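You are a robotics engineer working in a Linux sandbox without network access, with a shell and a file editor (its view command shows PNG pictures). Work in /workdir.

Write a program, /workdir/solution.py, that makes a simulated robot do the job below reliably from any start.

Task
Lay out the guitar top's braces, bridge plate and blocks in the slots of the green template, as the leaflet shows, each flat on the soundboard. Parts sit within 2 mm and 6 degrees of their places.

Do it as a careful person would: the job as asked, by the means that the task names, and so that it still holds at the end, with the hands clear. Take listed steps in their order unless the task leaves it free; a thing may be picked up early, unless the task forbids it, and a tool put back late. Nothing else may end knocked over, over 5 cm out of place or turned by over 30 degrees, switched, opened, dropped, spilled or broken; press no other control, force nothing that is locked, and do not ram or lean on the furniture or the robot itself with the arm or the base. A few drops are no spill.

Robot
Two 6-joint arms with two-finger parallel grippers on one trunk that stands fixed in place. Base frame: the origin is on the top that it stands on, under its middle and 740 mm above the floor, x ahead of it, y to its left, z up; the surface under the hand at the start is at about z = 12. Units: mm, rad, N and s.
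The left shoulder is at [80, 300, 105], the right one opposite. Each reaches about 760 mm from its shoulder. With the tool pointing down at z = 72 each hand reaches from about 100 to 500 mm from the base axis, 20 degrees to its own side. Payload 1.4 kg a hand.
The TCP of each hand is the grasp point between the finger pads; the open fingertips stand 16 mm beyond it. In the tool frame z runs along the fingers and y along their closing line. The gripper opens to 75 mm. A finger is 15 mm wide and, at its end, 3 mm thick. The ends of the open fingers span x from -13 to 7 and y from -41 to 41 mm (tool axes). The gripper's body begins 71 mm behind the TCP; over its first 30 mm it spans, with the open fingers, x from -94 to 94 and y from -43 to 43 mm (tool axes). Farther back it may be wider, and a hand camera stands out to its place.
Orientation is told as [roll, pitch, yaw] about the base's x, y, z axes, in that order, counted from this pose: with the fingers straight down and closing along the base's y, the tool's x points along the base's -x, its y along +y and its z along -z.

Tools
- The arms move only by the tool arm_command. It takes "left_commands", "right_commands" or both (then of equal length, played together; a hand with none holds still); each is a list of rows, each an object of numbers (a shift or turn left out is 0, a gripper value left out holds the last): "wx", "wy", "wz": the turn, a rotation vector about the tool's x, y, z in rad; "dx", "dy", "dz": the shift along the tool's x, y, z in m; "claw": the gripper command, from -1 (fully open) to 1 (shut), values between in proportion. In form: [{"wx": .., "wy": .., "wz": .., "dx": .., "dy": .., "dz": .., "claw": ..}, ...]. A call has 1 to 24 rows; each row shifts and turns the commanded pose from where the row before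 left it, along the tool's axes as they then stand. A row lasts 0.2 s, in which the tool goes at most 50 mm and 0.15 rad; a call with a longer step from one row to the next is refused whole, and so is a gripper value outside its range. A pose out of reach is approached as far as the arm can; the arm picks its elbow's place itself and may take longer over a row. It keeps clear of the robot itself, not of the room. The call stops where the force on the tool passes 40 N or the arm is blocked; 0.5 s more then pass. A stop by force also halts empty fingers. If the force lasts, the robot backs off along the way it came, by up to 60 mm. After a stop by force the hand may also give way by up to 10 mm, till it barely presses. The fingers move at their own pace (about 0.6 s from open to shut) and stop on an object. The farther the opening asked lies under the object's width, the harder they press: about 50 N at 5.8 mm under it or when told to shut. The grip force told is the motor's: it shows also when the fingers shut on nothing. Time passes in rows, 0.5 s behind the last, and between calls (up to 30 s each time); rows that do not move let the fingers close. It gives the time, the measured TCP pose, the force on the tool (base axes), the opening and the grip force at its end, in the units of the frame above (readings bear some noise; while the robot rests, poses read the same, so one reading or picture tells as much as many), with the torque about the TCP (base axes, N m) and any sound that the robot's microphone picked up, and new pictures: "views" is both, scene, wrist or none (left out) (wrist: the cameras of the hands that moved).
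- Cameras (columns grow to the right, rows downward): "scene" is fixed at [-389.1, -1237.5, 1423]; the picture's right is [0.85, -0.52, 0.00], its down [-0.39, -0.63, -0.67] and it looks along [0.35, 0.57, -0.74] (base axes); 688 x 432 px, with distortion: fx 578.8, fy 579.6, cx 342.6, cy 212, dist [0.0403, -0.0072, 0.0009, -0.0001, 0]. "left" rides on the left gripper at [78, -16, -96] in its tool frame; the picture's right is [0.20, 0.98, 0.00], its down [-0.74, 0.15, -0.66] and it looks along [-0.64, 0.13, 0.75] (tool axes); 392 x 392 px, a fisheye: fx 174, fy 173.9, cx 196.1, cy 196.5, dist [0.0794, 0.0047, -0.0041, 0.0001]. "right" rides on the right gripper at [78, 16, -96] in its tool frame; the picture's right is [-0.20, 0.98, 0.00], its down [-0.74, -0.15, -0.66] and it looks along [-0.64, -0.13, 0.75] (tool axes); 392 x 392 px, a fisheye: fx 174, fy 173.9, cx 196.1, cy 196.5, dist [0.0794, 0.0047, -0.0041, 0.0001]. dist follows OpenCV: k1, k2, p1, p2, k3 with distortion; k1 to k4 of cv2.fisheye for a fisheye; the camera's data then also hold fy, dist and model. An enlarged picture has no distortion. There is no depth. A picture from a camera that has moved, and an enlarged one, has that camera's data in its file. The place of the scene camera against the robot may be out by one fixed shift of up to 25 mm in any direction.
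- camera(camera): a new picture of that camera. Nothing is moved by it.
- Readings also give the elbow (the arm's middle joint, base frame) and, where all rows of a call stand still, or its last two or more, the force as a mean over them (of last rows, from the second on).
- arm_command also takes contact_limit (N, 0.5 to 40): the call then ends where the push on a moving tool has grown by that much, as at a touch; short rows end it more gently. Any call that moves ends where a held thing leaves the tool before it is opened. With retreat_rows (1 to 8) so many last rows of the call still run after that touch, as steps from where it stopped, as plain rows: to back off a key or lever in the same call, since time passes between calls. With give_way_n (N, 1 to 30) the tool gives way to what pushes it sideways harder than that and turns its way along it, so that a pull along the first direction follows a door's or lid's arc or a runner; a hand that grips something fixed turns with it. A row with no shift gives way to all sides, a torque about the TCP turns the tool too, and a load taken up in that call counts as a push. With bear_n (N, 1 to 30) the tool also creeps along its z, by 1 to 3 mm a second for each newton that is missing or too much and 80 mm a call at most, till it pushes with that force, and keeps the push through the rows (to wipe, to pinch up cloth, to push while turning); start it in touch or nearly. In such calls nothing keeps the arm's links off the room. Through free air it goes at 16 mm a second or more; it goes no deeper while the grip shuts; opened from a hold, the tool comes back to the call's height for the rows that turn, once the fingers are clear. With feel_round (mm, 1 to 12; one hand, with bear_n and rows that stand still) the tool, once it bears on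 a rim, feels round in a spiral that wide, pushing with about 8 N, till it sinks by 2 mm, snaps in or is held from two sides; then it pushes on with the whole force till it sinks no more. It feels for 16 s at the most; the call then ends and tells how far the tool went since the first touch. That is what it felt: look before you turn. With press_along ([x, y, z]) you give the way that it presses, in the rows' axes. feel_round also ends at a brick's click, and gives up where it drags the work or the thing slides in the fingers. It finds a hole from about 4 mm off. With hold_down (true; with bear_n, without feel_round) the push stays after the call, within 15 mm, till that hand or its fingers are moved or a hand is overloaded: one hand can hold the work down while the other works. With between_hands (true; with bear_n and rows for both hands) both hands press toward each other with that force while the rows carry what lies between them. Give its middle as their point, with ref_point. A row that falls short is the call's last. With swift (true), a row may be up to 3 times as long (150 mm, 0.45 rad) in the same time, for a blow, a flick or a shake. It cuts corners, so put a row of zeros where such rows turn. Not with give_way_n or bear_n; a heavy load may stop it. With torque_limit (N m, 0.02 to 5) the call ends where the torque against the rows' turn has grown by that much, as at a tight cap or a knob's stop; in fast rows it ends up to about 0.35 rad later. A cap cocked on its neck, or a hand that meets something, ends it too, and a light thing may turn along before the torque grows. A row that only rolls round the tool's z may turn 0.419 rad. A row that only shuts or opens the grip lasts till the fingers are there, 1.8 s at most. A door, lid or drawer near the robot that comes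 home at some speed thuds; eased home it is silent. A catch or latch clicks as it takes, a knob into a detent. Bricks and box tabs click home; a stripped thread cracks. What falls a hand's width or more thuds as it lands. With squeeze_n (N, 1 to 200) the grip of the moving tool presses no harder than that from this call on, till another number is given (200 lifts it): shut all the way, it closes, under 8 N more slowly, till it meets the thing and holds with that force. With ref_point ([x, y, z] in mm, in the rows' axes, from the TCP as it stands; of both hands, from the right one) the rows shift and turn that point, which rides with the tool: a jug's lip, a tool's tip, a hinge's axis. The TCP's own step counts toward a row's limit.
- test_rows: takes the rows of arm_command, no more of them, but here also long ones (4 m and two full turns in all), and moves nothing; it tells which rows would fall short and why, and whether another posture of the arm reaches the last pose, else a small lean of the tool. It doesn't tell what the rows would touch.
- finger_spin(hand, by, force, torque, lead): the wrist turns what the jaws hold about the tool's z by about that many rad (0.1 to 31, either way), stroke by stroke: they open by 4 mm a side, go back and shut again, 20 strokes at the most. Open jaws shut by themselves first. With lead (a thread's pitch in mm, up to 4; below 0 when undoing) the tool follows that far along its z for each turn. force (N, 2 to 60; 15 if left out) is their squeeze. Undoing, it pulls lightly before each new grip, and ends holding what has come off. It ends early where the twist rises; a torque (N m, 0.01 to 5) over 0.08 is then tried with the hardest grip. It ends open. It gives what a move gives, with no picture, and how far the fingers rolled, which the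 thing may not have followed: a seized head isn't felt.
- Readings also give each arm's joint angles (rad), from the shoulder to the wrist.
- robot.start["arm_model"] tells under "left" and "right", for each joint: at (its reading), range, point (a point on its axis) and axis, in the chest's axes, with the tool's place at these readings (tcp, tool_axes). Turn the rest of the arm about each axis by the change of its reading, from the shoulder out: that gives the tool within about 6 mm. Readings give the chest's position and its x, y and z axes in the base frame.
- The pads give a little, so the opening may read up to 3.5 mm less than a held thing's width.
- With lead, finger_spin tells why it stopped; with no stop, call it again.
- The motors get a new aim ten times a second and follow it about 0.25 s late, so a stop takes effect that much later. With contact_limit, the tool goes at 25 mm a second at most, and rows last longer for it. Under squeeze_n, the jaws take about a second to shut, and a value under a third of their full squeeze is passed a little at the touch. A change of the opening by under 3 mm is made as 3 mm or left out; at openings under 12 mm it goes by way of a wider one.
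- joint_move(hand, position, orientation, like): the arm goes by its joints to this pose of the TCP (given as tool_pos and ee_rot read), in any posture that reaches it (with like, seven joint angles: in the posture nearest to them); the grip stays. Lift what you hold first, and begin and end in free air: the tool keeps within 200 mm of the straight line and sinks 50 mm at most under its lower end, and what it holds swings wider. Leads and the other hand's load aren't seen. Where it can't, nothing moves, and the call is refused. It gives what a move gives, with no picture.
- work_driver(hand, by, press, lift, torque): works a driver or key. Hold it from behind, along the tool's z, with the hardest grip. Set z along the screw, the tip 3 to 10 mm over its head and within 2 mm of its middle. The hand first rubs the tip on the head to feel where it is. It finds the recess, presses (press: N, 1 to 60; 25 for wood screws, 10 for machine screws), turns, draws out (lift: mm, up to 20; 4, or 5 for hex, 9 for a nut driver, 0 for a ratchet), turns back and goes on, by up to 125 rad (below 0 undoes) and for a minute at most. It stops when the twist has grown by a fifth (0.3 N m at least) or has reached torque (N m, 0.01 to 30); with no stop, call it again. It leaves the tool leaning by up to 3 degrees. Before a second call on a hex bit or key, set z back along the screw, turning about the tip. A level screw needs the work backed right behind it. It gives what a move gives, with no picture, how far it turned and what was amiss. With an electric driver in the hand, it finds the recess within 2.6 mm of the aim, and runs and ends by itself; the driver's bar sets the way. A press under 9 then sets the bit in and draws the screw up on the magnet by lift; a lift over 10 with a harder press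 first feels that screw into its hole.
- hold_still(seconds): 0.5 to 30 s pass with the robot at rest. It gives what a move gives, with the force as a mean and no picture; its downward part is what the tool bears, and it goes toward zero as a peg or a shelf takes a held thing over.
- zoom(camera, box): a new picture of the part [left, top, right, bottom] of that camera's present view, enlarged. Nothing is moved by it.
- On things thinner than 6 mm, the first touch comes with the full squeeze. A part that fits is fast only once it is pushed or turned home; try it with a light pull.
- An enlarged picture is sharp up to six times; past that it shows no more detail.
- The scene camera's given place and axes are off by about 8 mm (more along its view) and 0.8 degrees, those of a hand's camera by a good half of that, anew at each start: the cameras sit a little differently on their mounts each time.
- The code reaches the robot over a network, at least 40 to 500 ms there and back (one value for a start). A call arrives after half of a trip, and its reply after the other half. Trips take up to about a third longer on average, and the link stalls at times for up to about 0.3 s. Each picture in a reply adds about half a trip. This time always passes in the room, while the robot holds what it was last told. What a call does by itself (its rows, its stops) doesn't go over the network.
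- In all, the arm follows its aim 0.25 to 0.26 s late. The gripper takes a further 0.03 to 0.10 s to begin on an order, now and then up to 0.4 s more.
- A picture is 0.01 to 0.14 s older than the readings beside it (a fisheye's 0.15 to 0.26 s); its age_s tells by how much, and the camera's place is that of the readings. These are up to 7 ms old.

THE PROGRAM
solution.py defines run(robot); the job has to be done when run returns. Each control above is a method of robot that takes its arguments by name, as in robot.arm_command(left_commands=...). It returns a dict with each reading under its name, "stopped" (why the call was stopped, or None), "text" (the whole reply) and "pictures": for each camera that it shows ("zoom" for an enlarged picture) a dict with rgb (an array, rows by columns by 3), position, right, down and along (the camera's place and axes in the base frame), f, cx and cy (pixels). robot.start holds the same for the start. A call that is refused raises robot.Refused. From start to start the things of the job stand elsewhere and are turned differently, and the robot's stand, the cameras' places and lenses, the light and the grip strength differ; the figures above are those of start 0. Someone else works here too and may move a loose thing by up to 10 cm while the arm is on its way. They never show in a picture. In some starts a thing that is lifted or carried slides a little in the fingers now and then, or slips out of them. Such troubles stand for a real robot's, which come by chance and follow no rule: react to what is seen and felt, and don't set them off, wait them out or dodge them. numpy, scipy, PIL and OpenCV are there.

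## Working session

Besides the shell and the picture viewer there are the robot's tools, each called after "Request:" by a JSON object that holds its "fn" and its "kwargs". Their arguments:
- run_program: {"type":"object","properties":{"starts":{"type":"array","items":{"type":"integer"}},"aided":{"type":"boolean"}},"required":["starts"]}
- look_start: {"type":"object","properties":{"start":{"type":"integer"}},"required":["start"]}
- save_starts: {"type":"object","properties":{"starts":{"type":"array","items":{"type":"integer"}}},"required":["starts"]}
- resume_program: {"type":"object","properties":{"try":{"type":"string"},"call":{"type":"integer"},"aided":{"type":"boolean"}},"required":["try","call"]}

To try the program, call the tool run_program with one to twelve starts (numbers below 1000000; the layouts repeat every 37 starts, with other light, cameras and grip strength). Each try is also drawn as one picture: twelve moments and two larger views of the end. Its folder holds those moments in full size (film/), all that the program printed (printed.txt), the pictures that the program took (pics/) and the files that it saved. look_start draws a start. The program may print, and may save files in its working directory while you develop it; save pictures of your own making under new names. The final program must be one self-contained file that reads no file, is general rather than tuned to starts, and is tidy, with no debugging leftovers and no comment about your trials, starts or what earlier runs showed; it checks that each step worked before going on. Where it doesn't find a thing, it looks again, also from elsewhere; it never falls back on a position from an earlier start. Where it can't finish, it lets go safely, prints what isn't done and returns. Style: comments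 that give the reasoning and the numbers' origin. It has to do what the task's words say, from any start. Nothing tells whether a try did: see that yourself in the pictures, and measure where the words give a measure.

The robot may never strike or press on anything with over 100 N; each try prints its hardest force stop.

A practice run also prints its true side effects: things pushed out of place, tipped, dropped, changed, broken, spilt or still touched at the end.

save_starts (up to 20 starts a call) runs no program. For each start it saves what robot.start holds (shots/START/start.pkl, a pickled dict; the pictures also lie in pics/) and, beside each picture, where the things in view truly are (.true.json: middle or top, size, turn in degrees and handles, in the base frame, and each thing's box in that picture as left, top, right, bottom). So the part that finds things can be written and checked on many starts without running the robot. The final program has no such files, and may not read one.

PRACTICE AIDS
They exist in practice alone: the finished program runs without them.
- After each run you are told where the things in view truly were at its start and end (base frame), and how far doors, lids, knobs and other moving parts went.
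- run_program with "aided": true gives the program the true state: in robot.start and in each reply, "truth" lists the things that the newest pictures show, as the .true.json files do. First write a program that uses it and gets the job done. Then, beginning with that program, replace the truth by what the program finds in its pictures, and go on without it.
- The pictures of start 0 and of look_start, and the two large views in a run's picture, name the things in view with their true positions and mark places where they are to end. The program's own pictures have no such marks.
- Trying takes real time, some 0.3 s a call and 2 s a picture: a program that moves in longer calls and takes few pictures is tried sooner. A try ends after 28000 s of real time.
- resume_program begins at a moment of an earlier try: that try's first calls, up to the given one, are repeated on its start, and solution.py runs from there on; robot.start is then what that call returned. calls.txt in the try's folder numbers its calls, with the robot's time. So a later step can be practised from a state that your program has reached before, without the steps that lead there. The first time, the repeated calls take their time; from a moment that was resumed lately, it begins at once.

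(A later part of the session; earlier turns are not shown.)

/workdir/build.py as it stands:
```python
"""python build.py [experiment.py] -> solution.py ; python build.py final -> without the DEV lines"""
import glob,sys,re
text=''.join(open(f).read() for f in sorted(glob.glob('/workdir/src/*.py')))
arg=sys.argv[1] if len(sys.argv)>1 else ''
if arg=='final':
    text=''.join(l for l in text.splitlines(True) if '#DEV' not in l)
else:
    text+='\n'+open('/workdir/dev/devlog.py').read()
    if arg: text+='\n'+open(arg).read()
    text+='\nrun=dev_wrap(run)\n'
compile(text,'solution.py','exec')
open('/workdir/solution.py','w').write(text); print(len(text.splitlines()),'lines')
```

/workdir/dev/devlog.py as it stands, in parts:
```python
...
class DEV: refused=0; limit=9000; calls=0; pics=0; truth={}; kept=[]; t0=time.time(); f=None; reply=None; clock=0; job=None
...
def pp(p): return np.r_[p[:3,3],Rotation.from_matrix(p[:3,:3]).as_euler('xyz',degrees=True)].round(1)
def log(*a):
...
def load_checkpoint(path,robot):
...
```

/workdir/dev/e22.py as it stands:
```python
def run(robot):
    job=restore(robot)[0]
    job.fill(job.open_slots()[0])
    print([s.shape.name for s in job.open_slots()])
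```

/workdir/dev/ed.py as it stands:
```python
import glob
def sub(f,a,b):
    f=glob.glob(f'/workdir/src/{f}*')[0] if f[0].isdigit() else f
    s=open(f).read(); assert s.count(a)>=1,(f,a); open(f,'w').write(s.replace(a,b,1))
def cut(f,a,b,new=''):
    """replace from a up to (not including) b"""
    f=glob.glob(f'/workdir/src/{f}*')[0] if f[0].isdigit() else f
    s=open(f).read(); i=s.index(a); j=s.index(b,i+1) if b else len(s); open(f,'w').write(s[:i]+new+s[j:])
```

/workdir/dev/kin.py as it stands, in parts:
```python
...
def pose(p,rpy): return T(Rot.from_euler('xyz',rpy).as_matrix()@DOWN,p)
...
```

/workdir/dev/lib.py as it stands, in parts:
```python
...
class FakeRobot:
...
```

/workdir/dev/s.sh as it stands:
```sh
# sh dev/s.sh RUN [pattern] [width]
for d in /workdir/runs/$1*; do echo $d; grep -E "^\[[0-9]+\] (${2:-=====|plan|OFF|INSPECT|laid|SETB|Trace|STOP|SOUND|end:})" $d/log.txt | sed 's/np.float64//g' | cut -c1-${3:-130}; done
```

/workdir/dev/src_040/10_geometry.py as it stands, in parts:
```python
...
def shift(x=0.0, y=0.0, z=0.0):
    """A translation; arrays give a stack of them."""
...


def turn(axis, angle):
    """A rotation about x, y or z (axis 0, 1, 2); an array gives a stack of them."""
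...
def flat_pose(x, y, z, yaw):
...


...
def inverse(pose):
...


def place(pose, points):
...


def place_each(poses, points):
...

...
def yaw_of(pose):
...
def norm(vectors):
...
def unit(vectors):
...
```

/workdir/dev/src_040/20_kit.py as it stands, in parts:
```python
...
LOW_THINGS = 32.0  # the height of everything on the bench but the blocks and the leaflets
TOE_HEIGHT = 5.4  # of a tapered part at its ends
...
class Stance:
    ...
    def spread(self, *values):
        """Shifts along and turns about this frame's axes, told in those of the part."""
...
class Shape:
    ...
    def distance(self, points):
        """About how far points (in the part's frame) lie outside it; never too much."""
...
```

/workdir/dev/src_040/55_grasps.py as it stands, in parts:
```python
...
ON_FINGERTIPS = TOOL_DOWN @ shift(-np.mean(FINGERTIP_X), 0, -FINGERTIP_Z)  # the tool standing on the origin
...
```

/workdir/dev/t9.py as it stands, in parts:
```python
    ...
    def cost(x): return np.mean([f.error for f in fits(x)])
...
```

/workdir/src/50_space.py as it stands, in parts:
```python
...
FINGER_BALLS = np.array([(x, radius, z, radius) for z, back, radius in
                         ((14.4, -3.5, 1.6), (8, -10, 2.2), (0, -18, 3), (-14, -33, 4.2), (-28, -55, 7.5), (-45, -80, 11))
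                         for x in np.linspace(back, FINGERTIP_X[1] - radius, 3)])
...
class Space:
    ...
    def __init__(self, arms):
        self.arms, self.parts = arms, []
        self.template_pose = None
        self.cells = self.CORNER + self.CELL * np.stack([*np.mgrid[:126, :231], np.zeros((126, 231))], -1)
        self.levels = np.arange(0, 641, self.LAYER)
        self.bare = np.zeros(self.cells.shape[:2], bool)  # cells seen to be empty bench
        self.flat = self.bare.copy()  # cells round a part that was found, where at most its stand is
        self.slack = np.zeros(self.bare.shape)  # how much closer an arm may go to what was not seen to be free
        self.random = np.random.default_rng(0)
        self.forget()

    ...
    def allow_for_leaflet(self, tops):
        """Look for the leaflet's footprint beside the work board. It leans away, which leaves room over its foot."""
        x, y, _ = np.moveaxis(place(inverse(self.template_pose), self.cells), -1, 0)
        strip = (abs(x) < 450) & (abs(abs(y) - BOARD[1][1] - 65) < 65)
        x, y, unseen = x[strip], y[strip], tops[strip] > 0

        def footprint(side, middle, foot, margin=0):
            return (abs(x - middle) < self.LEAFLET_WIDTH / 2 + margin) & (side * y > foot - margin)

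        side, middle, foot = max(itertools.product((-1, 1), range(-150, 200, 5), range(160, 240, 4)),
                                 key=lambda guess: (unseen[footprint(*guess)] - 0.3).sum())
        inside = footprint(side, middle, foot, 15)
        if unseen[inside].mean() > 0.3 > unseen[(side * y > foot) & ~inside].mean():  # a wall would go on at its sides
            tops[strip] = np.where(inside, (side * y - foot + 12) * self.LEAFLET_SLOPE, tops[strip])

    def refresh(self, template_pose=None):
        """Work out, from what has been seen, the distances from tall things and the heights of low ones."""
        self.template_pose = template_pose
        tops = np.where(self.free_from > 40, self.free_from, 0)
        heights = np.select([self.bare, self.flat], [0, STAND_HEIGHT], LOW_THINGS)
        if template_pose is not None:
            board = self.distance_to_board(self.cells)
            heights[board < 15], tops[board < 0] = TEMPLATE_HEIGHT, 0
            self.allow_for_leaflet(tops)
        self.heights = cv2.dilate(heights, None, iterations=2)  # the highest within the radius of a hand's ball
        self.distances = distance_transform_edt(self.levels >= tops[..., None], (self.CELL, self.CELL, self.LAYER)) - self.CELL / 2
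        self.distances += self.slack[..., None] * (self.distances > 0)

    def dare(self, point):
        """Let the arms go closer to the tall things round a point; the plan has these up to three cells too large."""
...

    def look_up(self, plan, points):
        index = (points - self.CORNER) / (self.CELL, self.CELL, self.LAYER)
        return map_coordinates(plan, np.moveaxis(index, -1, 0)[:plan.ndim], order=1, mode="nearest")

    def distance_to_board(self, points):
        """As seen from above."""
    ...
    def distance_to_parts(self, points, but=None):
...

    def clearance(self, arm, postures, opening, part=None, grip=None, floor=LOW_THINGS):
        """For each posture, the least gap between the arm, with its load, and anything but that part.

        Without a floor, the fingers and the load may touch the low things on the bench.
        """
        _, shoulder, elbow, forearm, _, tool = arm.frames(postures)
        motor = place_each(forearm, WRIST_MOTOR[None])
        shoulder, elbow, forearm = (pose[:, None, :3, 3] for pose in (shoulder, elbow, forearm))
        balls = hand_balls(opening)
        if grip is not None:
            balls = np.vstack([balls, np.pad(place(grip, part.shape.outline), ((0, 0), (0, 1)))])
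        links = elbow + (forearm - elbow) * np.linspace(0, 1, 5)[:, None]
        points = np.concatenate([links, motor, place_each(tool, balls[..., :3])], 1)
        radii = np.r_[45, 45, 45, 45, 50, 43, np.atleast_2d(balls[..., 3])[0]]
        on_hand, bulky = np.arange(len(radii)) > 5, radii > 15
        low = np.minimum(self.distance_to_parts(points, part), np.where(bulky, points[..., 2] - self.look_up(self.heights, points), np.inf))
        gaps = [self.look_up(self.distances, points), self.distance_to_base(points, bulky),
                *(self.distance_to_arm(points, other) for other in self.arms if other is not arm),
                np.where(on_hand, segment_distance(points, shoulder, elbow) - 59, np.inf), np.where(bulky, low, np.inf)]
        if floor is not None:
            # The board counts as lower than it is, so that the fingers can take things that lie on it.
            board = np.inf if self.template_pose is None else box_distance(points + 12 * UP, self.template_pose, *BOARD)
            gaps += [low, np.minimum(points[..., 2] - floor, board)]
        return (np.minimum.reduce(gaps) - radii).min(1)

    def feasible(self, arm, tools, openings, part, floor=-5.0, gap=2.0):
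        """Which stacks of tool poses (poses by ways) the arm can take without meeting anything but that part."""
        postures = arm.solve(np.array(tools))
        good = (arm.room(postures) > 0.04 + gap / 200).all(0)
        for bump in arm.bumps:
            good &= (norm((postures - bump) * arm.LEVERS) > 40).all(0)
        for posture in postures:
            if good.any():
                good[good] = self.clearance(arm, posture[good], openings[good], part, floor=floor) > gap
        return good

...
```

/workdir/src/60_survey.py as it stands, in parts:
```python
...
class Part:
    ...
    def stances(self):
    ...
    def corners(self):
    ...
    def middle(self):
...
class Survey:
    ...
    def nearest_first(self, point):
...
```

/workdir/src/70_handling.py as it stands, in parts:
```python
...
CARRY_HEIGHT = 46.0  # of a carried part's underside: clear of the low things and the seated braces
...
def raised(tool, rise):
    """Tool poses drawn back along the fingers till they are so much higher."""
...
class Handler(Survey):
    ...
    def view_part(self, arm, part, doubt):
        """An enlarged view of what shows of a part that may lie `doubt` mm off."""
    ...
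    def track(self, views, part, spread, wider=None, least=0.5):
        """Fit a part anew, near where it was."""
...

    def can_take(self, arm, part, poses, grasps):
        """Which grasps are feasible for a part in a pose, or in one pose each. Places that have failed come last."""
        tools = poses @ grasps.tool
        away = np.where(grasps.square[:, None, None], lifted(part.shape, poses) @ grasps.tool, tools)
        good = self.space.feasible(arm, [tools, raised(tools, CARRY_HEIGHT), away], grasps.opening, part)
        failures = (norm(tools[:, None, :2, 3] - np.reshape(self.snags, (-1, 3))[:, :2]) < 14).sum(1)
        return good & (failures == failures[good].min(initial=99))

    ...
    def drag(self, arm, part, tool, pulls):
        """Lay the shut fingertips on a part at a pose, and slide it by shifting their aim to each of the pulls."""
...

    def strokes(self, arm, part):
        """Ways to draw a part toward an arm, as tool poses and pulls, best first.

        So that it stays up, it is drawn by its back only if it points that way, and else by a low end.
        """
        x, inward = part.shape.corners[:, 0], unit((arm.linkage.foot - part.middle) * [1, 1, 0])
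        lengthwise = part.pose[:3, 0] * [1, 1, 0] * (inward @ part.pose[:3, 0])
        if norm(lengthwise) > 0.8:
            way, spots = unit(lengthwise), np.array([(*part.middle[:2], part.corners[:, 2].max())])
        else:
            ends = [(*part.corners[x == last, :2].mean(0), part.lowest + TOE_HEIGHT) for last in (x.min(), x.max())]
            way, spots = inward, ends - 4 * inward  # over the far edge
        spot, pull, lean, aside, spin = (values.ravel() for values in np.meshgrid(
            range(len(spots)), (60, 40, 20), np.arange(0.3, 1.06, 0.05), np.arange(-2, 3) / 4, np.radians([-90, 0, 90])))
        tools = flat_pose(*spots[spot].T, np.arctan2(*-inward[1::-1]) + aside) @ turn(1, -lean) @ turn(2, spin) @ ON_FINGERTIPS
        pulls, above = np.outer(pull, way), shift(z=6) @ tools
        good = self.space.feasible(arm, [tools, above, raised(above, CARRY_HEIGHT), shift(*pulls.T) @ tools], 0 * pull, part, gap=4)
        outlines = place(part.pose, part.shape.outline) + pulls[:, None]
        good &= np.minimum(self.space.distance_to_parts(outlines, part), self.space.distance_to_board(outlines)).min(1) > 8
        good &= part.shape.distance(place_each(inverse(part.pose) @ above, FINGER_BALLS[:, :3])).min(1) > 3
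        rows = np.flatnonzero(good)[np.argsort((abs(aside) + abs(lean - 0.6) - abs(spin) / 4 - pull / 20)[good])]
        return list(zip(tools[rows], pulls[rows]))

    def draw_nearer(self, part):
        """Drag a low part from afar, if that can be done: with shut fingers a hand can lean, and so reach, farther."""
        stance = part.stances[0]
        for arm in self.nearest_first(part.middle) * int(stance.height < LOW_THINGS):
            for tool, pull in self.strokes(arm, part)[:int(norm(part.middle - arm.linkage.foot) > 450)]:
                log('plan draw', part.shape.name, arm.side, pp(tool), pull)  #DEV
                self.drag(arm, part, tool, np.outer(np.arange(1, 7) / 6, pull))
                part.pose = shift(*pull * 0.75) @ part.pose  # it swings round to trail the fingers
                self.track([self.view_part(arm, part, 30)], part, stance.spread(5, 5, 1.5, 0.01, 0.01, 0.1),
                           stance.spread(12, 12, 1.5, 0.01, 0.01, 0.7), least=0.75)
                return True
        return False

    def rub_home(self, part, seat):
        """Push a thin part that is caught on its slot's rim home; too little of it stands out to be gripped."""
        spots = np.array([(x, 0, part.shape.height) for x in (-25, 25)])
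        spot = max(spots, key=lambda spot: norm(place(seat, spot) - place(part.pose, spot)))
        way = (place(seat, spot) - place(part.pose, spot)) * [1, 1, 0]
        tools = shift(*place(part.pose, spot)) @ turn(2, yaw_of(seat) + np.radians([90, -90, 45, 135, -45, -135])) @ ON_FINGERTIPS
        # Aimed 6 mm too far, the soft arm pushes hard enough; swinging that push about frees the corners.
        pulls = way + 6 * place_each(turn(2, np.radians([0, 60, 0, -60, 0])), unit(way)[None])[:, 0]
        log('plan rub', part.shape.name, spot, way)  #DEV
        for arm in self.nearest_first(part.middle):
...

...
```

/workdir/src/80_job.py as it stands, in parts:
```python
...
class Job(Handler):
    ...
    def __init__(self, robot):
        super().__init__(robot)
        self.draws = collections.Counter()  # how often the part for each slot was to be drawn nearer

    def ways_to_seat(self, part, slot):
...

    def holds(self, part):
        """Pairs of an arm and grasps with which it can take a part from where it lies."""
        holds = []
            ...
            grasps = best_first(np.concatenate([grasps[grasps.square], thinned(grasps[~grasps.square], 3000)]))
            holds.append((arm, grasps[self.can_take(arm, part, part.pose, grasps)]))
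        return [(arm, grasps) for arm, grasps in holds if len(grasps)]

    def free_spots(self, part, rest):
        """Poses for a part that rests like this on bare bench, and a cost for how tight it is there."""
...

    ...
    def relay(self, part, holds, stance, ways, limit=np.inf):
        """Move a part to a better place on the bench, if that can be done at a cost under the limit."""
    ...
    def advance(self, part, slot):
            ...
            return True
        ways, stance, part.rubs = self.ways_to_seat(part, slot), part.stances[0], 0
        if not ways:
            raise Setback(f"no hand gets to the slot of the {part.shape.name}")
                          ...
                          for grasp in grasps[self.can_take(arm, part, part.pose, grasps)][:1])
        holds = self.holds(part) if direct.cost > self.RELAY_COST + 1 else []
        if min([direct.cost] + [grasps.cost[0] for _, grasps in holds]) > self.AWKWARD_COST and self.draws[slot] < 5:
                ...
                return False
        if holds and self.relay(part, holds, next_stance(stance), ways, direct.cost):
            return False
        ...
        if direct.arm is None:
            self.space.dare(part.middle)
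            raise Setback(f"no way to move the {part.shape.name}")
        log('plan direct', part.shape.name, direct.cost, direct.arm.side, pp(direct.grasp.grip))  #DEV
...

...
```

```bash
cd /workdir && sh dev/s.sh 04[12] '=====|plan|SETB|drag' 130; python build.py; rm -rf dev/src_042; cp -r src dev/src_042; df -h . | tail -1
```

```text
/workdir/runs/041_start44
[401] ===== 4 long finger brace [633.6 -63.2 -3.8 0.1 0.2 116.5]
[402] plan draw long finger brace left [625.5 -56.8 20.5 -139.9 -0. -122.3] [-26.78 53.69 -0. ]
[420] drag touch [5.58 -6.04 1.17] [6.6 -3.4 3.8]
[421] dragged [-25.51 51.43 -7.49] [9.1 -4.2 -1.1]
[424] ===== 4 long finger brace [633.7 -53.2 0.3 0.1 0.5 119.5]
[425] plan draw long finger brace left [625.4 -46.9 24.7 -139.9 0. -121.6] [-29.59 52.2 -0. ]
[438] drag touch [2.45 -4.7 1.72] [7.7 -4. 3.4]
[439] dragged [-30.38 50.05 -6.9 ] [8.1 -3.2 -0.2]
[442] ===== 4 long finger brace [628. -48.5 1.5 0. 0.8 120. ]
[443] plan relay long finger brace inf 6.07 right False 4.3 -0.52 7.0 [360. 30. 0. 0. 0. 146.8]
[479] ===== 4 long finger brace [361.5 26.7 0.2 0. 0. 146.8]
[480] plan direct long finger brace 0.37 right [3.8 -0. 23.6 180. 20. 0. ]
/workdir/runs/042_start60
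[795] ===== 7 short finger brace [593.8 -558.5 1.3 -0.4 0.3 8.2]
[796] plan draw short finger brace right [584.9 -559.9 26.6 145.6 0. 92.8] [-59.39 -8.54 0. ]
[809] drag touch [1.82 -0.39 -0.48] [1.3 -3.4 5.7]
[810] dragged [-60.56 -8.8 -8.25] [6.9 -4.2 -0.6]
[813] ===== 7 short finger brace [590.8 -560.7 0.3 -0.4 0.3 6.6]
[814] plan draw short finger brace right [581.9 -562.1 25.6 145.6 0. 92.5] [-59.6 -6.93 0. ]
[830] drag touch [4.13 -0.9 -0.6 ] [-3.2 1.3 4.6]
[831] dragged [-57.86 -6.6 -8.53] [5.8 -4.9 -0.2]
[834] ===== 7 short finger brace [588.7 -558.3 0.5 -0.3 0.3 6.5]
[835] plan draw short finger brace right [579.8 -559.7 25.7 145.6 0. 92.6] [-59.61 -6.81 0. ]
[849] drag touch [1.09 0.28 0.05] [0.9 -1.7 4.8]
[850] dragged [-61.61 -5.83 -8.5 ] [6.5 -4.8 -0.3]
[853] ===== 7 short finger brace [586. -561.1 0.4 -0.2 0.4 6.2]
[854] plan draw short finger brace right [577.1 -562.5 25.7 145.6 0. 92.2] [-59.65 -6.49 0. ]
[870] drag touch [4.51 -1.92 -0.28] [1.5 -2.3 5.1]
[871] dragged [-58.27 -8.73 -8.55] [6.1 -5.1 -1.5]
[874] ===== 7 short finger brace [582.9 -559.1 0.3 -0.2 0.3 6.2]
[875] plan draw short finger brace right [573.9 -560.4 25.6 145.6 0. 92.3] [-59.65 -6.5 0. ]
[891] drag touch [4.04 -1.01 -1.33] [1.4 -3.6 7.6]
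[892] dragged [-58.05 -5.72 -9.49] [6.2 -4.3 0. ]
[895] ===== 7 short finger brace [578.8 -560. 0.3 -0.1 0.3 5.2]
[896] plan relay short finger brace inf 5.73 right False 4.57 0.7 7.0 [380. -630. 0. 0. 0. -125.6]
[935] ===== 7 short finger brace [382.2 -634.6 0.4 0. 0. -125.3]
[936] plan direct short finger brace 0.0 right [1. -0. 22. 180. 0. -0.]
2556 lines
/dev/vda        252G   25G   57G  31% /
```

```bash
cd /workdir && PYTHONPATH=dev python - <<'EOF'
from ed import *
sub('70','''            way, spots = unit(lengthwise), np.array([(*part.middle[:2], part.corners[:, 2].max())])
''','''            way, spots = unit(lengthwise), np.array([(*part.middle[:2], part.corners[:, 2].max())])
            spins = [0]  # then the pads' edges touch; a finger's back would slide
''')
sub('70','''            way, spots = inward, ends - 4 * inward  # over the far edge''','''            way, spots, spins = inward, ends - 4 * inward, [-90, 0, 90]  # hooked over the far edge''')
sub('70','np.arange(-2, 3) / 4, np.radians([-90, 0, 90])))','np.arange(-3, 4) / 4, np.radians(spins)))')
sub('70',' - abs(spin) / 4','')
EOF
cd dev; cat > t61.py <<'EOF'
from sim import *
for run,cp,name in (('040_start44',401,'long finger'),('040_start44',523,'long finger'),('040_start60',795,'short finger'),('033_start28',424,'long finger')):
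    j=load_checkpoint(f'/workdir/runs/{run}/cp/{cp}.pkl',FakeRobot(None))[0]; sp=j.space
    p=max((p for p in j.parts if name in p.shape.name and p.slot is None),key=lambda p:min(norm(p.middle-a.linkage.foot) for a in j.arms))
    print(run,pp(p.pose))
    for k in range(4):
        print('  ',k,[(a.side[0],len(g),int(g.square.sum()),round(float(g.cost[0]),1)) for a,g in j.holds(p)],[(len(s),s and pp(s[0][0])) for a in j.arms for s in [j.strokes(a,p)]])
        sp.dare(p.middle)
EOF
python t61.py
```

```text
040_start44 [633.6 -63.2  -3.8   0.1   0.2 116.5]
   0 [] [(0, []), (0, [])]
   1 [] [(0, []), (0, [])]
   2 [('r', 1, 0, 6.9)] [(0, []), (0, [])]
   3 [('r', 1, 0, 6.9)] [(0, []), (0, [])]
040_start44 [640.2 -66.6   4.6  90.4  -0.1 116.6]
   0 [] [(0, []), (0, [])]
   1 [] [(0, []), (0, [])]
   2 [] [(0, []), (3, array([ 621.5,  -35.6,   16.9, -131.3,    0. ,  -96.7]))]
   3 [] [(0, []), (5, array([ 622. ,  -35.7,   17.5, -134.2,    0. ,  -96.7]))]
040_start60 [ 593.8 -558.5    1.3   -0.4    0.3    8.2]
   0 [] [(0, []), (0, [])]
   1 [] [(0, []), (0, [])]
   2 [('r', 6, 0, 3.1)] [(0, []), (0, [])]
   3 [('r', 10, 0, 3.0)] [(0, []), (0, [])]
033_start28 [ 637.8 -538.3    6.2    2.9   -8.7 -148.3]
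   0 [('r', 3, 0, 4.3)] [(0, []), (0, [])]
   1 [('r', 9, 0, 3.6)] [(0, []), (0, [])]
   2 [('r', 21, 0, 3.4)] [(0, []), (0, [])]
   3 [('r', 26, 0, 3.4)] [(0, []), (0, [])]
```

```bash
cd /workdir && PYTHONPATH=dev python - <<'EOF'
from ed import *
cut('70','    def strokes(self, arm, part):','        good = self.space.feasible(arm, [tools, above','''    def strokes(self, arm, part):
        """Ways to draw a part toward an arm by a low end, so that it stays up: tool poses with pulls, best first."""
        x, inward = part.shape.corners[:, 0], unit((arm.linkage.foot - part.middle) * [1, 1, 0])
        if abs(inward @ part.pose[:3, 0]) > 0.75 or norm(arm.linkage.foot - part.middle) < 450:
            return []  # the fingers would slide off its end, or nothing would be won
        ends = np.array([(*part.corners[x == last, :2].mean(0), part.lowest + TOE_HEIGHT) for last in (x.min(), x.max())])
        end, pull, lean, aside, spin = (values.ravel() for values in np.meshgrid(
            (0, 1), (60, 40, 20), np.arange(0.3, 1.06, 0.05), np.arange(-2, 3) / 4, np.radians([-90, 0, 90])))
        tips = flat_pose(*(ends[end] - 4 * inward).T, np.arctan2(*-inward[1::-1]) + aside)  # over the far edge
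        tools = tips @ turn(1, -lean) @ turn(2, spin) @ ON_FINGERTIPS
        pulls, above = np.outer(pull, inward), shift(z=6) @ tools
''')
cut('70','    def draw_nearer(self, part):','    def rub_home(','''    def draw_nearer(self, part):
        """Drag a low part from afar, if that can be done: with shut fingers a hand can lean, and so reach, farther."""
        stance = part.stances[0]
        strokes = [(arm, *stroke) for arm in self.nearest_first(part.middle) for stroke in self.strokes(arm, part)]
        if not strokes or stance.height > LOW_THINGS:
            return False
        arm, tool, pull = strokes[0]
        log('plan draw', part.shape.name, arm.side, pp(tool), pull)  #DEV
        self.drag(arm, part, tool, np.outer(np.arange(1, 7) / 6, pull))
        part.pose = shift(*pull * 0.75) @ part.pose  # it swings round to trail the fingers
        self.track([self.view_part(arm, part, 30)], part, stance.spread(5, 5, 1.5, 0.01, 0.01, 0.1),
                   stance.spread(12, 12, 1.5, 0.01, 0.01, 0.7), least=0.75)
        return True

''')
sub('80','''        ways, stance, part.rubs = self.ways_to_seat(part, slot), part.stances[0], 0
''','''        part.pose = shift(z=max(-part.lowest, 0)) @ part.pose  # it cannot lie in the bench, as it may seem to
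        ways, stance, part.rubs = self.ways_to_seat(part, slot), part.stances[0], 0
''')
EOF
cd dev; sed -i 's/^    print(run,pp(p.pose))/    p.pose=shift(z=max(-p.lowest,0))@p.pose; print(run,pp(p.pose))/' t61.py; python t61.py; cd ..; python build.py dev/e22.py
```

```text
040_start44 [633.6 -63.2   0.1   0.1   0.2 116.5]
   0 [] [(0, []), (0, [])]
   1 [] [(0, []), (0, [])]
   2 [('r', 1, 0, 6.9)] [(0, []), (0, [])]
   3 [('r', 1, 0, 6.9)] [(0, []), (0, [])]
040_start44 [640.2 -66.6   4.6  90.4  -0.1 116.6]
   0 [] [(0, []), (0, [])]
   1 [] [(0, []), (0, [])]
   2 [] [(0, []), (3, array([ 621.5,  -35.6,   16.9, -131.3,    0. ,  -96.7]))]
   3 [] [(0, []), (5, array([ 622. ,  -35.7,   17.5, -134.2,    0. ,  -96.7]))]
040_start60 [ 593.8 -558.5    1.3   -0.4    0.3    8.2]
   0 [] [(0, []), (0, [])]
   1 [] [(0, []), (0, [])]
   2 [('r', 6, 0, 3.1)] [(0, []), (0, [])]
   3 [('r', 10, 0, 3.0)] [(0, []), (0, [])]
033_start28 [ 637.8 -538.3    6.2    2.9   -8.7 -148.3]
   0 [('r', 3, 0, 4.3)] [(0, []), (0, [])]
   1 [('r', 9, 0, 3.6)] [(0, []), (0, [])]
   2 [('r', 21, 0, 3.4)] [(0, []), (0, [])]
   3 [('r', 26, 0, 3.4)] [(0, []), (0, [])]
2558 lines
```

Request:
{"fn": "resume_program", "kwargs": {"try": "040_start44", "call": 401}}

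```text
start 44: the program ran to its end; ended at 959 s after 46 calls; force stops 0; side effects: none; picture: runs/043_start44/film.png
truly, at the start (base frame, mm): lower cross brace middle [256.0, -82.0, 8.0], turned -3.0 degrees; upper cross brace middle [95.0, -588.0, 8.0], turned 90.0 degrees; transverse bar middle [190.0, 73.0, 8.0], turned -19.0 degrees; flat brace middle [343.0, -33.0, 3.0], turned 1.0 degrees; long tone bar middle [371.0, -672.0, 7.0], turned 82.0 degrees; short tone bar middle [285.0, -739.0, 7.0], turned 89.0 degrees; long finger brace middle [640.0, -62.0, 6.0], turned -63.0 degrees; short finger brace middle [297.0, -117.0, 6.0], turned 13.0 degrees; long finger brace middle [100.0, -788.0, 6.0], turned 107.0 degrees; short finger brace middle [48.0, -604.0, 6.0], turned -165.0 degrees; bridge plate middle [419.0, -697.0, 10.0], turned 0.0 degrees; neck block middle [508.0, 110.0, 29.0], turned 103.0 degrees; end block middle [466.0, 28.0, 33.0], turned -36.0 degrees; pickup cover middle [429.0, 240.0, 12.0], turned -95.0 degrees; maple spacer middle [359.0, 285.0, 5.0], turned -93.0 degrees; pole piece middle [299.0, 295.0, 19.0], turned -90.0 degrees
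truly, at the end (base frame, mm): lower cross brace middle [382.0, -358.0, 23.0], turned -45.0 degrees; upper cross brace middle [326.0, -359.0, 23.0], turned -135.0 degrees; transverse bar middle [190.0, 73.0, 8.0], turned -19.0 degrees; flat brace middle [354.0, -193.0, 18.0], turned 0.0 degrees; long tone bar middle [371.0, -672.0, 7.0], turned 82.0 degrees; short tone bar middle [285.0, -739.0, 7.0], turned 89.0 degrees; long finger brace middle [640.0, -62.0, 6.0], turned -63.0 degrees; short finger brace middle [297.0, -117.0, 6.0], turned 13.0 degrees; long finger brace middle [440.0, -363.0, 21.0], turned -135.0 degrees; short finger brace middle [48.0, -604.0, 6.0], turned -165.0 degrees; bridge plate middle [354.0, -390.0, 17.0], turned -90.0 degrees; neck block middle [508.0, 110.0, 29.0], turned 103.0 degrees; end block middle [466.0, 28.0, 33.0], turned -36.0 degrees; leaflet middle [624.0, -338.0, 133.0], turned -87.0 degrees; bar magnet middle [247.0, 430.0, 5.0], turned -86.0 degrees; pickup base plate middle [254.0, 595.0, 18.0], turned -90.0 degrees
['short finger brace', 'long finger brace', 'short finger brace', 'long tone bar', 'short tone bar', 'transverse bar', 'neck block', 'end block']
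```

Request:
{"fn": "resume_program", "kwargs": {"try": "040_start60", "call": 795}}

```text
start 60: the program ran to its end; ended at 1700 s after 103 calls; force stops 0; side effects: none; picture: runs/044_start60/film.png
truly, at the start (base frame, mm): lower cross brace middle [300.0, -97.0, 8.0], turned 178.0 degrees; upper cross brace middle [286.0, -618.0, 8.0], turned 1.0 degrees; transverse bar middle [122.0, 54.0, 8.0], turned 105.0 degrees; flat brace middle [292.0, -56.0, 3.0], turned 3.0 degrees; long tone bar middle [86.0, -680.0, 7.0], turned 18.0 degrees; short tone bar middle [276.0, -816.0, 7.0], turned 33.0 degrees; long finger brace middle [144.0, -188.0, 6.0], turned -94.0 degrees; short finger brace middle [480.0, -43.0, 6.0], turned 75.0 degrees; long finger brace middle [617.0, -694.0, 6.0], turned -112.0 degrees; short finger brace middle [592.0, -564.0, 6.0], turned 6.0 degrees; bridge plate middle [419.0, -697.0, 10.0], turned 0.0 degrees; neck block middle [271.0, 46.0, 29.0], turned 63.0 degrees; end block middle [496.0, 50.0, 33.0], turned -47.0 degrees; pickup cover middle [429.0, 240.0, 12.0], turned -95.0 degrees; maple spacer middle [359.0, 285.0, 5.0], turned -93.0 degrees; pole piece middle [299.0, 295.0, 19.0], turned -90.0 degrees
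truly, at the end (base frame, mm): lower cross brace middle [382.0, -358.0, 23.0], turned -45.0 degrees; upper cross brace middle [326.0, -359.0, 23.0], turned -135.0 degrees; transverse bar middle [122.0, 54.0, 8.0], turned 105.0 degrees; flat brace middle [353.0, -193.0, 18.0], turned 180.0 degrees; long tone bar middle [86.0, -680.0, 7.0], turned 18.0 degrees; short tone bar middle [276.0, -816.0, 7.0], turned 33.0 degrees; long finger brace middle [440.0, -363.0, 21.0], turned 45.0 degrees; short finger brace middle [466.0, -402.0, 21.0], turned 45.0 degrees; long finger brace middle [267.0, -362.0, 21.0], turned 135.0 degrees; short finger brace middle [241.0, -401.0, 21.0], turned 135.0 degrees; bridge plate middle [354.0, -389.0, 17.0], turned -91.0 degrees; neck block middle [271.0, 46.0, 29.0], turned 63.0 degrees; end block middle [496.0, 50.0, 33.0], turned -47.0 degrees; bar magnet middle [247.0, 430.0, 5.0], turned -86.0 degrees; pickup base plate middle [254.0, 595.0, 18.0], turned -90.0 degrees; pole piece middle [254.0, 295.0, 19.0], turned -90.0 degrees
['long tone bar', 'short tone bar', 'transverse bar', 'neck block', 'end block']
```

```bash
cd /workdir && sh dev/s.sh 04[34] '=====|plan|SETB|drag' 130; python build.py
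```

```text
/workdir/runs/043_start44
[402] ===== 4 long finger brace [633.6 -63.2 -3.8 0.1 0.2 116.5]
[403] SETBACK no way to move the long finger brace
[406] ===== 4 long finger brace [95.4 -793.6 6. -0.4 -0.4 106.6]
[407] plan direct long finger brace 0.37 right [3.8 -0. 23.6 180. 20. 0. ]
/workdir/runs/044_start60
[796] ===== 7 short finger brace [593.8 -558.5 1.3 -0.4 0.3 8.2]
[797] SETBACK no way to move the short finger brace
[807] ===== 7 short finger brace [593.5 -559.1 0.9 0.4 0.2 -171.9]
[808] SETBACK no way to move the short finger brace
[819] ===== 7 short finger brace [593.8 -559. 1.7 0.2 -0.1 -171.8]
[820] plan relay short finger brace inf 5.11 right False 3.11 0.7 7.0 [340. -630. 0. 0. 0. -164.9]
[855] ===== 7 short finger brace [344.4 -634.1 1.5 0. 0. -164.6]
[856] plan direct short finger brace 0.0 right [1. 0. 22. 180. 0. 180.]
2553 lines
```

```bash
cd /workdir/dev && grep -n "TOE_HEIGHT" ../src/20* && grep -n "finger" ../src/20* && cat > t62.py <<'EOF'
from sim import *
for run,cp,name in (('040_start44',401,'long finger'),('033_start28',424,'long finger')):
    j=load_checkpoint(f'/workdir/runs/{run}/cp/{cp}.pkl',FakeRobot(None))[0]; sp=j.space; self=j
    part=max((p for p in j.parts if name in p.shape.name and p.slot is None),key=lambda p:min(norm(p.middle-a.linkage.foot) for a in j.arms))
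    part.pose=flat_pose(*part.pose[:2,3],0,yaw_of(part.pose)); arm=j.arms[1]
    d0=sp.distances.copy()
    for extra in (0,10,20,30,1000):
        sp.distances=d0+extra
        x, inward = part.shape.corners[:, 0], unit((arm.linkage.foot - part.middle) * [1, 1, 0])
        ends = np.array([(*part.corners[x == last, :2].mean(0), part.lowest + TOE_HEIGHT) for last in (x.min(), x.max())])
        end, pull, lean, aside, spin = (values.ravel() for values in np.meshgrid(
            (0, 1), (60, 40, 20), np.arange(0.3, 1.06, 0.05), np.arange(-2, 3) / 4, np.radians([-90, 0, 90])))
        tips = flat_pose(*(ends[end] - 4 * inward).T, np.arctan2(*-inward[1::-1]) + aside)  # over the far edge
        tools = tips @ turn(1, -lean) @ turn(2, spin) @ ON_FINGERTIPS
        pulls, above = np.outer(pull, inward), shift(z=6) @ tools
        g1 = self.space.feasible(arm, [tools, above, raised(above, CARRY_HEIGHT), shift(*pulls.T) @ tools], 0 * pull, part, gap=4)
        outlines = place(part.pose, part.shape.outline) + pulls[:, None]
        g2 = np.minimum(self.space.distance_to_parts(outlines, part), self.space.distance_to_board(outlines)).min(1) > 8
        d3 = part.shape.distance(place_each(inverse(part.pose) @ above, FINGER_BALLS[:, :3])).min(1)
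        print(run,extra,g1.sum(),g2.sum(),(d3>3).sum(),(g1&g2&(d3>3)).sum(),np.unique(lean[g1]),np.unique(d3[g1].round(1)))
EOF
python t62.py; grep -n "def distance" -A6 ../src/20*
```

```text
28:TOE_HEIGHT = 5.4  # of a tapered part at its ends
67:        levels = [(0, 0), (0, TOE_HEIGHT), (self.taper, self.height)] if tapered else [(0, 0), (0, self.height)]
122:LONG_FINGER = Shape("long finger brace", (58, 7, 12), "pale", tapered=True)
123:SHORT_FINGER = Shape("short finger brace", (40, 7, 12), "pale", tapered=True)
129:SPACER = Shape("maple spacer", (60, 5, 9), "pale")  # of another kit, but easily taken for a finger brace
040_start44 0 0 1440 1356 0 [] []
040_start44 10 0 1440 1356 0 [] []
040_start44 20 0 1440 1356 0 [] []
040_start44 30 15 1440 1356 15 [0.45 0.5  0.55 0.6  0.65] [5.9 6.  6.1]
040_start44 1000 138 1440 1356 138 [0.45 0.5  0.55 0.6  0.65] [4.  4.1 4.2 4.3 4.4 4.5 4.6 4.7 4.8 4.9 5.9 6.  6.1 6.2 6.3 6.4]
033_start28 0 3 1440 1356 3 [0.7  0.95] [4.4 6.3]
033_start28 10 22 1440 1356 22 [0.65 0.7  0.75 0.8  0.85 0.9  0.95] [4.1 4.3 4.4 6.2 6.3]
033_start28 20 35 1440 1356 35 [0.6  0.65 0.7  0.75 0.8  0.85 0.9  0.95] [3.9 4.1 4.2 4.3 4.4 6.  6.1 6.2 6.3]
033_start28 30 51 1440 1356 51 [0.6  0.65 0.7  0.75 0.8  0.85 0.9  0.95] [3.9 4.1 4.2 4.3 4.4 5.8 5.9 6.  6.1 6.2 6.3]
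033_start28 1000 183 1440 1356 183 [0.4  0.45 0.5  0.55 0.6  0.65 0.7  0.75 0.8  0.85 0.9  0.95] [3.6 3.7 3.9 4.  4.1 4.2 4.3 4.4 4.5 4.6 4.7 4.8 4.9 5.  5.1 5.2 5.3 5.4 5.5 5.7 5.8 5.9 6.  6.1 6.2 6.3 7.1 7.3 7.6]
112:    def distance(self, points):
113-        """About how far points (in the part's frame) lie outside it; never too much."""
114-        return (points @ self.planes[:, :3].T + self.planes[:, 3]).max(-1)
115-
116-
117-FLAT_BRACE = Shape("flat brace", (140, 15, 6.5), "pale")
118-BRIDGE_PLATE = Shape("bridge plate", (112, 34, 4), "red", play=(0.5, 0.5),
```

```bash
cd /workdir/dev && cat > t63.py <<'EOF'
from sim import *
for run,cp in (('040_start44',401),('040_start44',523)):
    j=load_checkpoint(f'/workdir/runs/{run}/cp/{cp}.pkl',FakeRobot(None))[0]; sp=j.space
    xs=np.arange(500,720,30); ys=np.r_[-590:-520:10,-160:-50:10]
    I,K=np.ix_((xs+300)//10,(ys+1150)//10)
    tops=np.where(sp.free_from>40,sp.free_from,0); tops[sp.distance_to_board(sp.cells)<0]=0; sp.allow_for_leaflet(tops)
    print('    ',ys)
    for m in (sp.free_from,tops)[:1+(cp==401)]:
        for x,r in zip(xs,np.minimum(m[I,K],999).astype(int)): print(x,' ',' '.join(f'{v:4d}' for v in r))
        print()
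EOF
python t63.py; ls ../runs/040_start44/film | head -3
```

```text
     [-590 -580 -570 -560 -550 -540 -530 -160 -150 -140 -130 -120 -110 -100  -90  -80  -70  -60]
500      0    0    0    0    0    0    0    0    0    0    0    0    0    0    0    0    0    0
530      0    0    0    0    0    0    0  999  999    0    0    0    0    0    0    0    0    0
560      0    0    0    0   80  100  120  999  999  999    0    0    0    0    0    0    0    0
590      0    0    0    0  999  999  999  999  999  999    0    0    0    0    0    0    0    0
620      0    0    0    0  999  999  999  999  999  999    0    0    0    0    0    0    0    0
650      0    0    0    0    0  999  999  999  999  999    0    0    0    0    0    0    0    0
680      0    0    0    0  999  999  999   20   20   20   20    0    0    0    0    0    0    0
710      0    0    0    0  999  999  999    0    0    0    0    0    0    0    0    0    0    0

500      0    0    0    0    0    0    0    0    0    0    0    0    0    0    0    0    0    0
530      0    0    0   50   50   50   50   50   50   50   50   50    0    0    0    0    0    0
560      0    0    0  133  133  133  133  132  132  132  132  132    0    0    0    0    0    0
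590      0    0    0  215  215  215  215  215  215  215  215  215    0    0    0    0    0    0
620      0    0    0  298  298  298  298  297  297  297  297  297    0    0    0    0    0    0
650      0    0    0    0    0  999  999  999  999  999    0    0    0    0    0    0    0    0
680      0    0    0    0  999  999  999    0    0    0    0    0    0    0    0    0    0    0
710      0    0    0    0  999  999  999    0    0    0    0    0    0    0    0    0    0    0

     [-590 -580 -570 -560 -550 -540 -530 -160 -150 -140 -130 -120 -110 -100  -90  -80  -70  -60]
500      0    0    0    0    0    0    0    0    0    0    0    0    0    0    0    0    0    0
530      0    0    0    0    0    0    0  999  160    0    0    0    0    0    0    0    0    0
560      0    0    0    0   80  100  120  999  999  140    0    0    0    0    0    0    0    0
590      0    0    0    0  999  999  999  999  999  999    0    0    0    0    0    0    0    0
620      0    0    0    0  999  999  999  999  999  100    0    0    0    0    0    0    0    0
650      0    0    0    0    0  999  999  999   80   80    0    0    0    0    0    0    0    0
680      0    0    0    0  999  999  999   20   20   20    0    0    0    0    0    0    0    0
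710      0    0    0    0  999  999  999    0    0    0    0    0    0    0    0    0    0    0

00_0s.png
01_82s.png
02_200s.png
```

```bash
cd /workdir && PYTHONPATH=dev python - <<'EOF'
from ed import *
sub('50','''        self.slack = np.zeros(self.bare.shape)  # how much closer an arm may go to what was not seen to be free
''','')
cut('50','        self.distances += self.slack','''
    def look_up(''','')
sub('50','''tops[strip] = np.where(inside, (side * y - foot + 12) * self.LEAFLET_SLOPE, tops[strip])''',
'''covered = footprint(side, middle, foot, 5) | inside & unseen
            tops[strip] = np.where(covered, (side * y - foot + 12) * self.LEAFLET_SLOPE, tops[strip])''')
sub('50','grip=None, floor=LOW_THINGS):','grip=None, floor=LOW_THINGS, slack=0.0):')
sub('50','''        Without a floor, the fingers and the load may touch the low things on the bench.
''','''        Without a floor, the fingers and the load may touch the low things on the bench. With slack, the tall
        things count as so much smaller; the plan's cells and the hand's balls overdo it by up to 20 mm.
''')
sub('50','gaps = [self.look_up(self.distances, points), ','gaps = [self.look_up(self.distances, points) + slack * bulky, ')
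sub('50','floor=-5.0, gap=2.0):','floor=-5.0, gap=2.0, slack=0.0):')
sub('50','openings[good], part, floor=floor) > gap','openings[good], part, floor=floor, slack=slack) > gap')
sub('70','def can_take(self, arm, part, poses, grasps):','def can_take(self, arm, part, poses, grasps, slack=0.0):')
sub('70','away], grasps.opening, part)','away], grasps.opening, part, slack=slack)')
sub('70','def strokes(self, arm, part):','def strokes(self, arm, part, slack):')
sub('70','''> 0.75 or norm(arm.linkage.foot - part.middle) < 450:
            return []  # the fingers would slide off its end, or nothing would be won''','''> 0.75:  # the fingers would slide off its end
            return []''')
sub('70','''        good = self.space.feasible(arm, [tools, above, raised(above, CARRY_HEIGHT), shift(*pulls.T) @ tools], 0 * pull, part, gap=4)
''','''        stations = [tools, above, raised(above, CARRY_HEIGHT), shift(*pulls.T) @ tools]
        good = self.space.feasible(arm, stations, np.zeros(len(tools)), part, gap=4, slack=slack)
''')
sub('70','def draw_nearer(self, part):','def draw_nearer(self, part, slack):')
sub('70','''        stance = part.stances[0]
        strokes = [(arm, *stroke) for arm in self.nearest_first(part.middle) for stroke in self.strokes(arm, part)]
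        if not strokes or stance.height > LOW_THINGS:
''','''        stance, arms = part.stances[0], self.nearest_first(part.middle)
        strokes = [(arm, *stroke) for arm in arms for stroke in self.strokes(arm, part, slack)]
        if not strokes or stance.height > LOW_THINGS or norm(arms[0].linkage.foot - part.middle) < 480:
''')
sub('80','def holds(self, part):','def holds(self, part, slack):')
sub('80','self.can_take(arm, part, part.pose, grasps)]))','self.can_take(arm, part, part.pose, grasps, slack)]))')
sub('80','''    def free_spots(self''','''    def get_at(self, part, slot):
        """Find holds on a part, closer to tall things if need be. Where all are awkward, draw it nearer and give None."""
        awkward = []
        for slack in (0, 10, 20):
            holds = self.holds(part, slack)
            if any(grasps.cost[0] < self.AWKWARD_COST for _, grasps in holds):
                return holds
            if self.draws[slot] < 4 and self.draw_nearer(part, slack):
                self.draws[slot] += 1
                return None
            awkward = awkward or holds
        return awkward

    def free_spots(self''')
cut('80','        holds = self.holds(part) if direct','        if holds and self.relay(part, holds, next_stance','''        holds = self.get_at(part, slot) if direct.cost > self.RELAY_COST + 1 else []
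        if holds is None:
            return False
''')
sub('80','''            self.space.dare(part.middle)
''','')
sub('80','was to be drawn nearer','was drawn nearer')
EOF
cd dev; cat > t61.py <<'EOF'
from sim import *
for run,cp,name in (('040_start44',401,'long finger'),('040_start44',523,'long finger'),('040_start60',795,'short finger'),('033_start28',424,'long finger')):
    j=load_checkpoint(f'/workdir/runs/{run}/cp/{cp}.pkl',FakeRobot(None))[0]; sp=j.space; sp.refresh(j.template_pose)
    p=max((p for p in j.parts if name in p.shape.name and p.slot is None),key=lambda p:min(norm(p.middle-a.linkage.foot) for a in j.arms))
    p.pose=shift(z=max(-p.lowest,0))@p.pose; print(run,pp(p.pose))
    for k in (0,10,20,30):
        print('  ',k,[(a.side[0],len(g),int(g.square.sum()),round(float(g.cost[0]),1)) for a,g in j.holds(p,k)],[(len(s),s and pp(s[0][0])) for a in j.arms for s in [j.strokes(a,p,k)]])
EOF
python t61.py; cat t33.py; cat sim.py
```

```text
040_start44 [633.6 -63.2   0.1   0.1   0.2 116.5]
   0 [] [(0, []), (0, [])]
   10 [('r', 1, 0, 6.9)] [(0, []), (0, [])]
   20 [('r', 3, 0, 6.1)] [(0, []), (0, [])]
   30 [('r', 54, 0, 5.6)] [(0, []), (0, [])]
040_start44 [640.2 -66.6   4.6  90.4  -0.1 116.6]
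   0 [] [(0, []), (0, [])]
   10 [] [(0, []), (1, array([ 621. ,  -35.6,   16.3, -128.4,    0. ,  -96.7]))]
   20 [] [(0, []), (5, array([ 622. ,  -35.7,   17.5, -134.2,    0. ,  -96.7]))]
   30 [] [(0, []), (5, array([ 622. ,  -35.7,   17.5, -134.2,    0. ,  -96.7]))]
040_start60 [ 593.8 -558.5    1.3   -0.4    0.3    8.2]
   0 [] [(0, []), (0, [])]
   10 [('r', 5, 0, 3.0)] [(0, []), (0, [])]
   20 [('r', 5, 0, 3.0)] [(0, []), (0, [])]
   30 [('r', 5, 0, 3.0)] [(0, []), (0, [])]
033_start28 [ 637.8 -538.3    6.2    2.9   -8.7 -148.3]
   0 [('r', 9, 0, 3.6)] [(0, []), (0, [])]
   10 [('r', 20, 0, 3.4)] [(0, []), (0, [])]
   20 [('r', 23, 0, 3.4)] [(0, []), (0, [])]
   30 [('r', 57, 0, 3.4)] [(0, []), (0, [])]
from sim import *
TP=pickle.load(open('templates.pkl','rb'))
for s in range(37):
    j=Job(FakeRobot(start(s))); j.space.free_from[:]=0; j.space.bare[:]=True; j.space.refresh(TP[s] if np.shape(TP[s])==(4,4) else None)
    j.parts+=true_parts(truth_of(s))
    for p in j.parts:
        r=[(p.middle-a.linkage.foot)[:2] for a in j.arms]; r=min(r,key=norm)
        if 190<norm(r)<560 and norm(p.middle)>170: continue
        h=j.holds(p); n=sum(len(g) for a,g in h)
        if n<40: print(s,p.shape.name,p.middle[:2].round(),round(norm(r)),round(np.degrees(wrap(2*(yaw_of(p.pose)-np.arctan2(r[1],r[0])))/2)),[(a.side[0],len(g),round(float(g.cost[0]),1)) for a,g in h])
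        if n<40:
            for a,g in h: print('    best',pp(g[0].tool),g[0].square,g[0].stance.width)
            st=j.strokes(j.nearest_first(p.middle)[0],p); print('    strokes',len(st),len(st) and (pp(inverse(p.pose)@st[0][0]),round(np.degrees(np.arccos(-st[0][0][2,2]))),norm((st[0][0]-st[0][1])[:3,3]).round()))
from lib import *
def old_job(run,k=0):
    d=glob.glob(f'/workdir/runs/{run}')[0]
    cps=sorted(int(os.path.basename(c)[:-4]) for c in glob.glob(d+'/cp/*.pkl'))
    o=load_checkpoint(f'{d}/cp/{cps[k]}.pkl',FakeRobot(None))[0]
    if hasattr(o,'spilt'): return o
    j=Job(FakeRobot(rstart(run)))
    for a,b in zip(j.arms,o.arms):
        for n in 'zero stand mount finger_mount q aim goal opening'.split(): setattr(a,n,getattr(b,n))
    j.calibration=o.calibration; j.calibration.arms=j.arms; j.space.free_from=o.space.free_from; j.space.bare=o.bare; j.seen_from=o.seen_from
    j.space.refresh(j.template_pose)
    for p in o.parts: j.adopt(j.arms[0],Part(p.shape,p.pose))
    return j
def send(s,aims,opening=None,**k):
    s.q=s.aim=s.goal=np.array(s.goal)
    if opening is not None: s.opening=opening
    if s.part is not None: s.part.pose=s.tool@s.grip
Arm.send=send
def lower(s,tool,depth): s.glide(shift(z=-min(7,depth/2))@tool); return True
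Arm.lower=lower
Job.track=lambda *a,**k:None; Job.view_part=lambda *a:None; Job.is_free=lambda *a:True; Job.is_home=lambda *a:True
Job.feel_floor=lambda s,arm,part,g: part.pose@g.tool
Job.sight_seat=lambda s,arm,seat:s.template_pose@seat
_pick=Job.pick
def pick(s,arm,part,g):
    arm.open_to=lambda o: send(arm,None,o or g.stance.width-1); _pick(s,arm,part,g)
Job.pick=pick
import lib
EV=[]
def mylog(*a):
    if a[0]=='plan relay': EV.append(f'r{a[4][0]}{a[3]:.0f}'+('' if a[5] else '*')+('L' if a[8]>35 else ''))
    if a[0]=='plan direct': EV.append(f'd{a[3][0]}{a[2]:.1f}')
    if a[0]=='plan handover': EV.append(f'h{a[2]}')
lib.log=mylog
def play(j,slot,n=5):
    for _ in range(n):
        p=j.loose(slot)
        if p is None: EV.append('none'); break
        try:
            if j.advance(p,slot): p.pose=j.nearest_seat(p,slot); p.slot=slot; break
        except Setback as e:
            EV.append(f'<{e}>'); j.free_hands()
            if 'no hand' in str(e) or 'no way' in str(e): break
    else: EV.append('FAIL')
    r=''.join(EV); EV.clear(); return r
if __name__=='__main__':
    for d in sorted(glob.glob(f'/workdir/runs/{sys.argv[1]}')):
        run=d.split('/')[-1]; j=old_job(run); t=time.time()
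        print(run,' '.join(f'{i}:'+play(j,s) for i,s in enumerate(SLOTS)),round(time.time()-t),flush=True)
```

```bash
cd /workdir/dev && cat > t63.py <<'EOF'
from sim import *
j=load_checkpoint(f'/workdir/runs/040_start44/cp/401.pkl',FakeRobot(None))[0]; sp=j.space; sp.refresh(j.template_pose)
xs=np.arange(480,720,20); ys=np.r_[-130:80:10]
I,K=np.ix_((xs+300)//10,(ys+1150)//10)
print('    ',ys)
for x,r in zip(xs,np.minimum(sp.free_from[I,K],999).astype(int)): print(x,' ',' '.join(f'{v:4d}' for v in r))
part=max((p for p in j.parts if 'long finger' in p.shape.name and p.slot is None),key=lambda p:min(norm(p.middle-a.linkage.foot) for a in j.arms)); arm=j.arms[1]
for z in (0,0.1,1,2):
  part.pose=flat_pose(*part.pose[:2,3],z,yaw_of(part.pose))
  print(z,[len(j.strokes(arm,part,k)) for k in (0,10,20,30,100)])
print(arm.bumps)
EOF
python t63.py
```

```text
     [-130 -120 -110 -100  -90  -80  -70  -60  -50  -40  -30  -20  -10    0   10   20   30   40   50   60   70]
480      0    0    0    0    0    0    0    0    0    0    0    0    0    0    0    0    0    0    0    0    0
500      0    0    0    0    0    0    0    0    0    0    0    0    0    0    0    0    0    0    0    0    0
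520      0    0    0    0    0    0    0    0    0    0    0    0    0    0    0    0    0    0    0    0    0
540      0    0    0    0    0    0    0    0    0    0    0    0    0    0    0    0    0    0    0    0    0
560      0    0    0    0    0    0    0    0    0    0    0    0    0    0    0    0    0    0    0    0    0
580      0    0    0    0    0    0    0    0    0    0    0    0    0    0    0    0    0    0    0    0    0
600      0    0    0    0    0    0    0    0    0    0    0    0    0    0    0    0    0    0    0    0    0
620      0    0    0    0    0    0    0    0    0    0    0    0    0    0    0    0    0    0    0    0    0
640      0    0    0    0    0    0    0    0    0    0    0    0    0    0    0    0    0    0    0    0    0
660      0    0    0    0    0    0    0    0    0    0    0    0    0    0    0    0    0    0    0    0    0
680     20    0    0    0    0    0    0    0    0    0    0    0    0    0    0    0    0    0    0    0    0
700      0    0    0    0    0    0    0    0    0    0    0    0    0    0    0    0    0    0    0    0    0
0 [0, 0, 0, 0, 51]
0.1 [0, 0, 0, 0, 51]
1 [0, 0, 0, 0, 48]
2 [0, 0, 0, 2, 63]
[]
```

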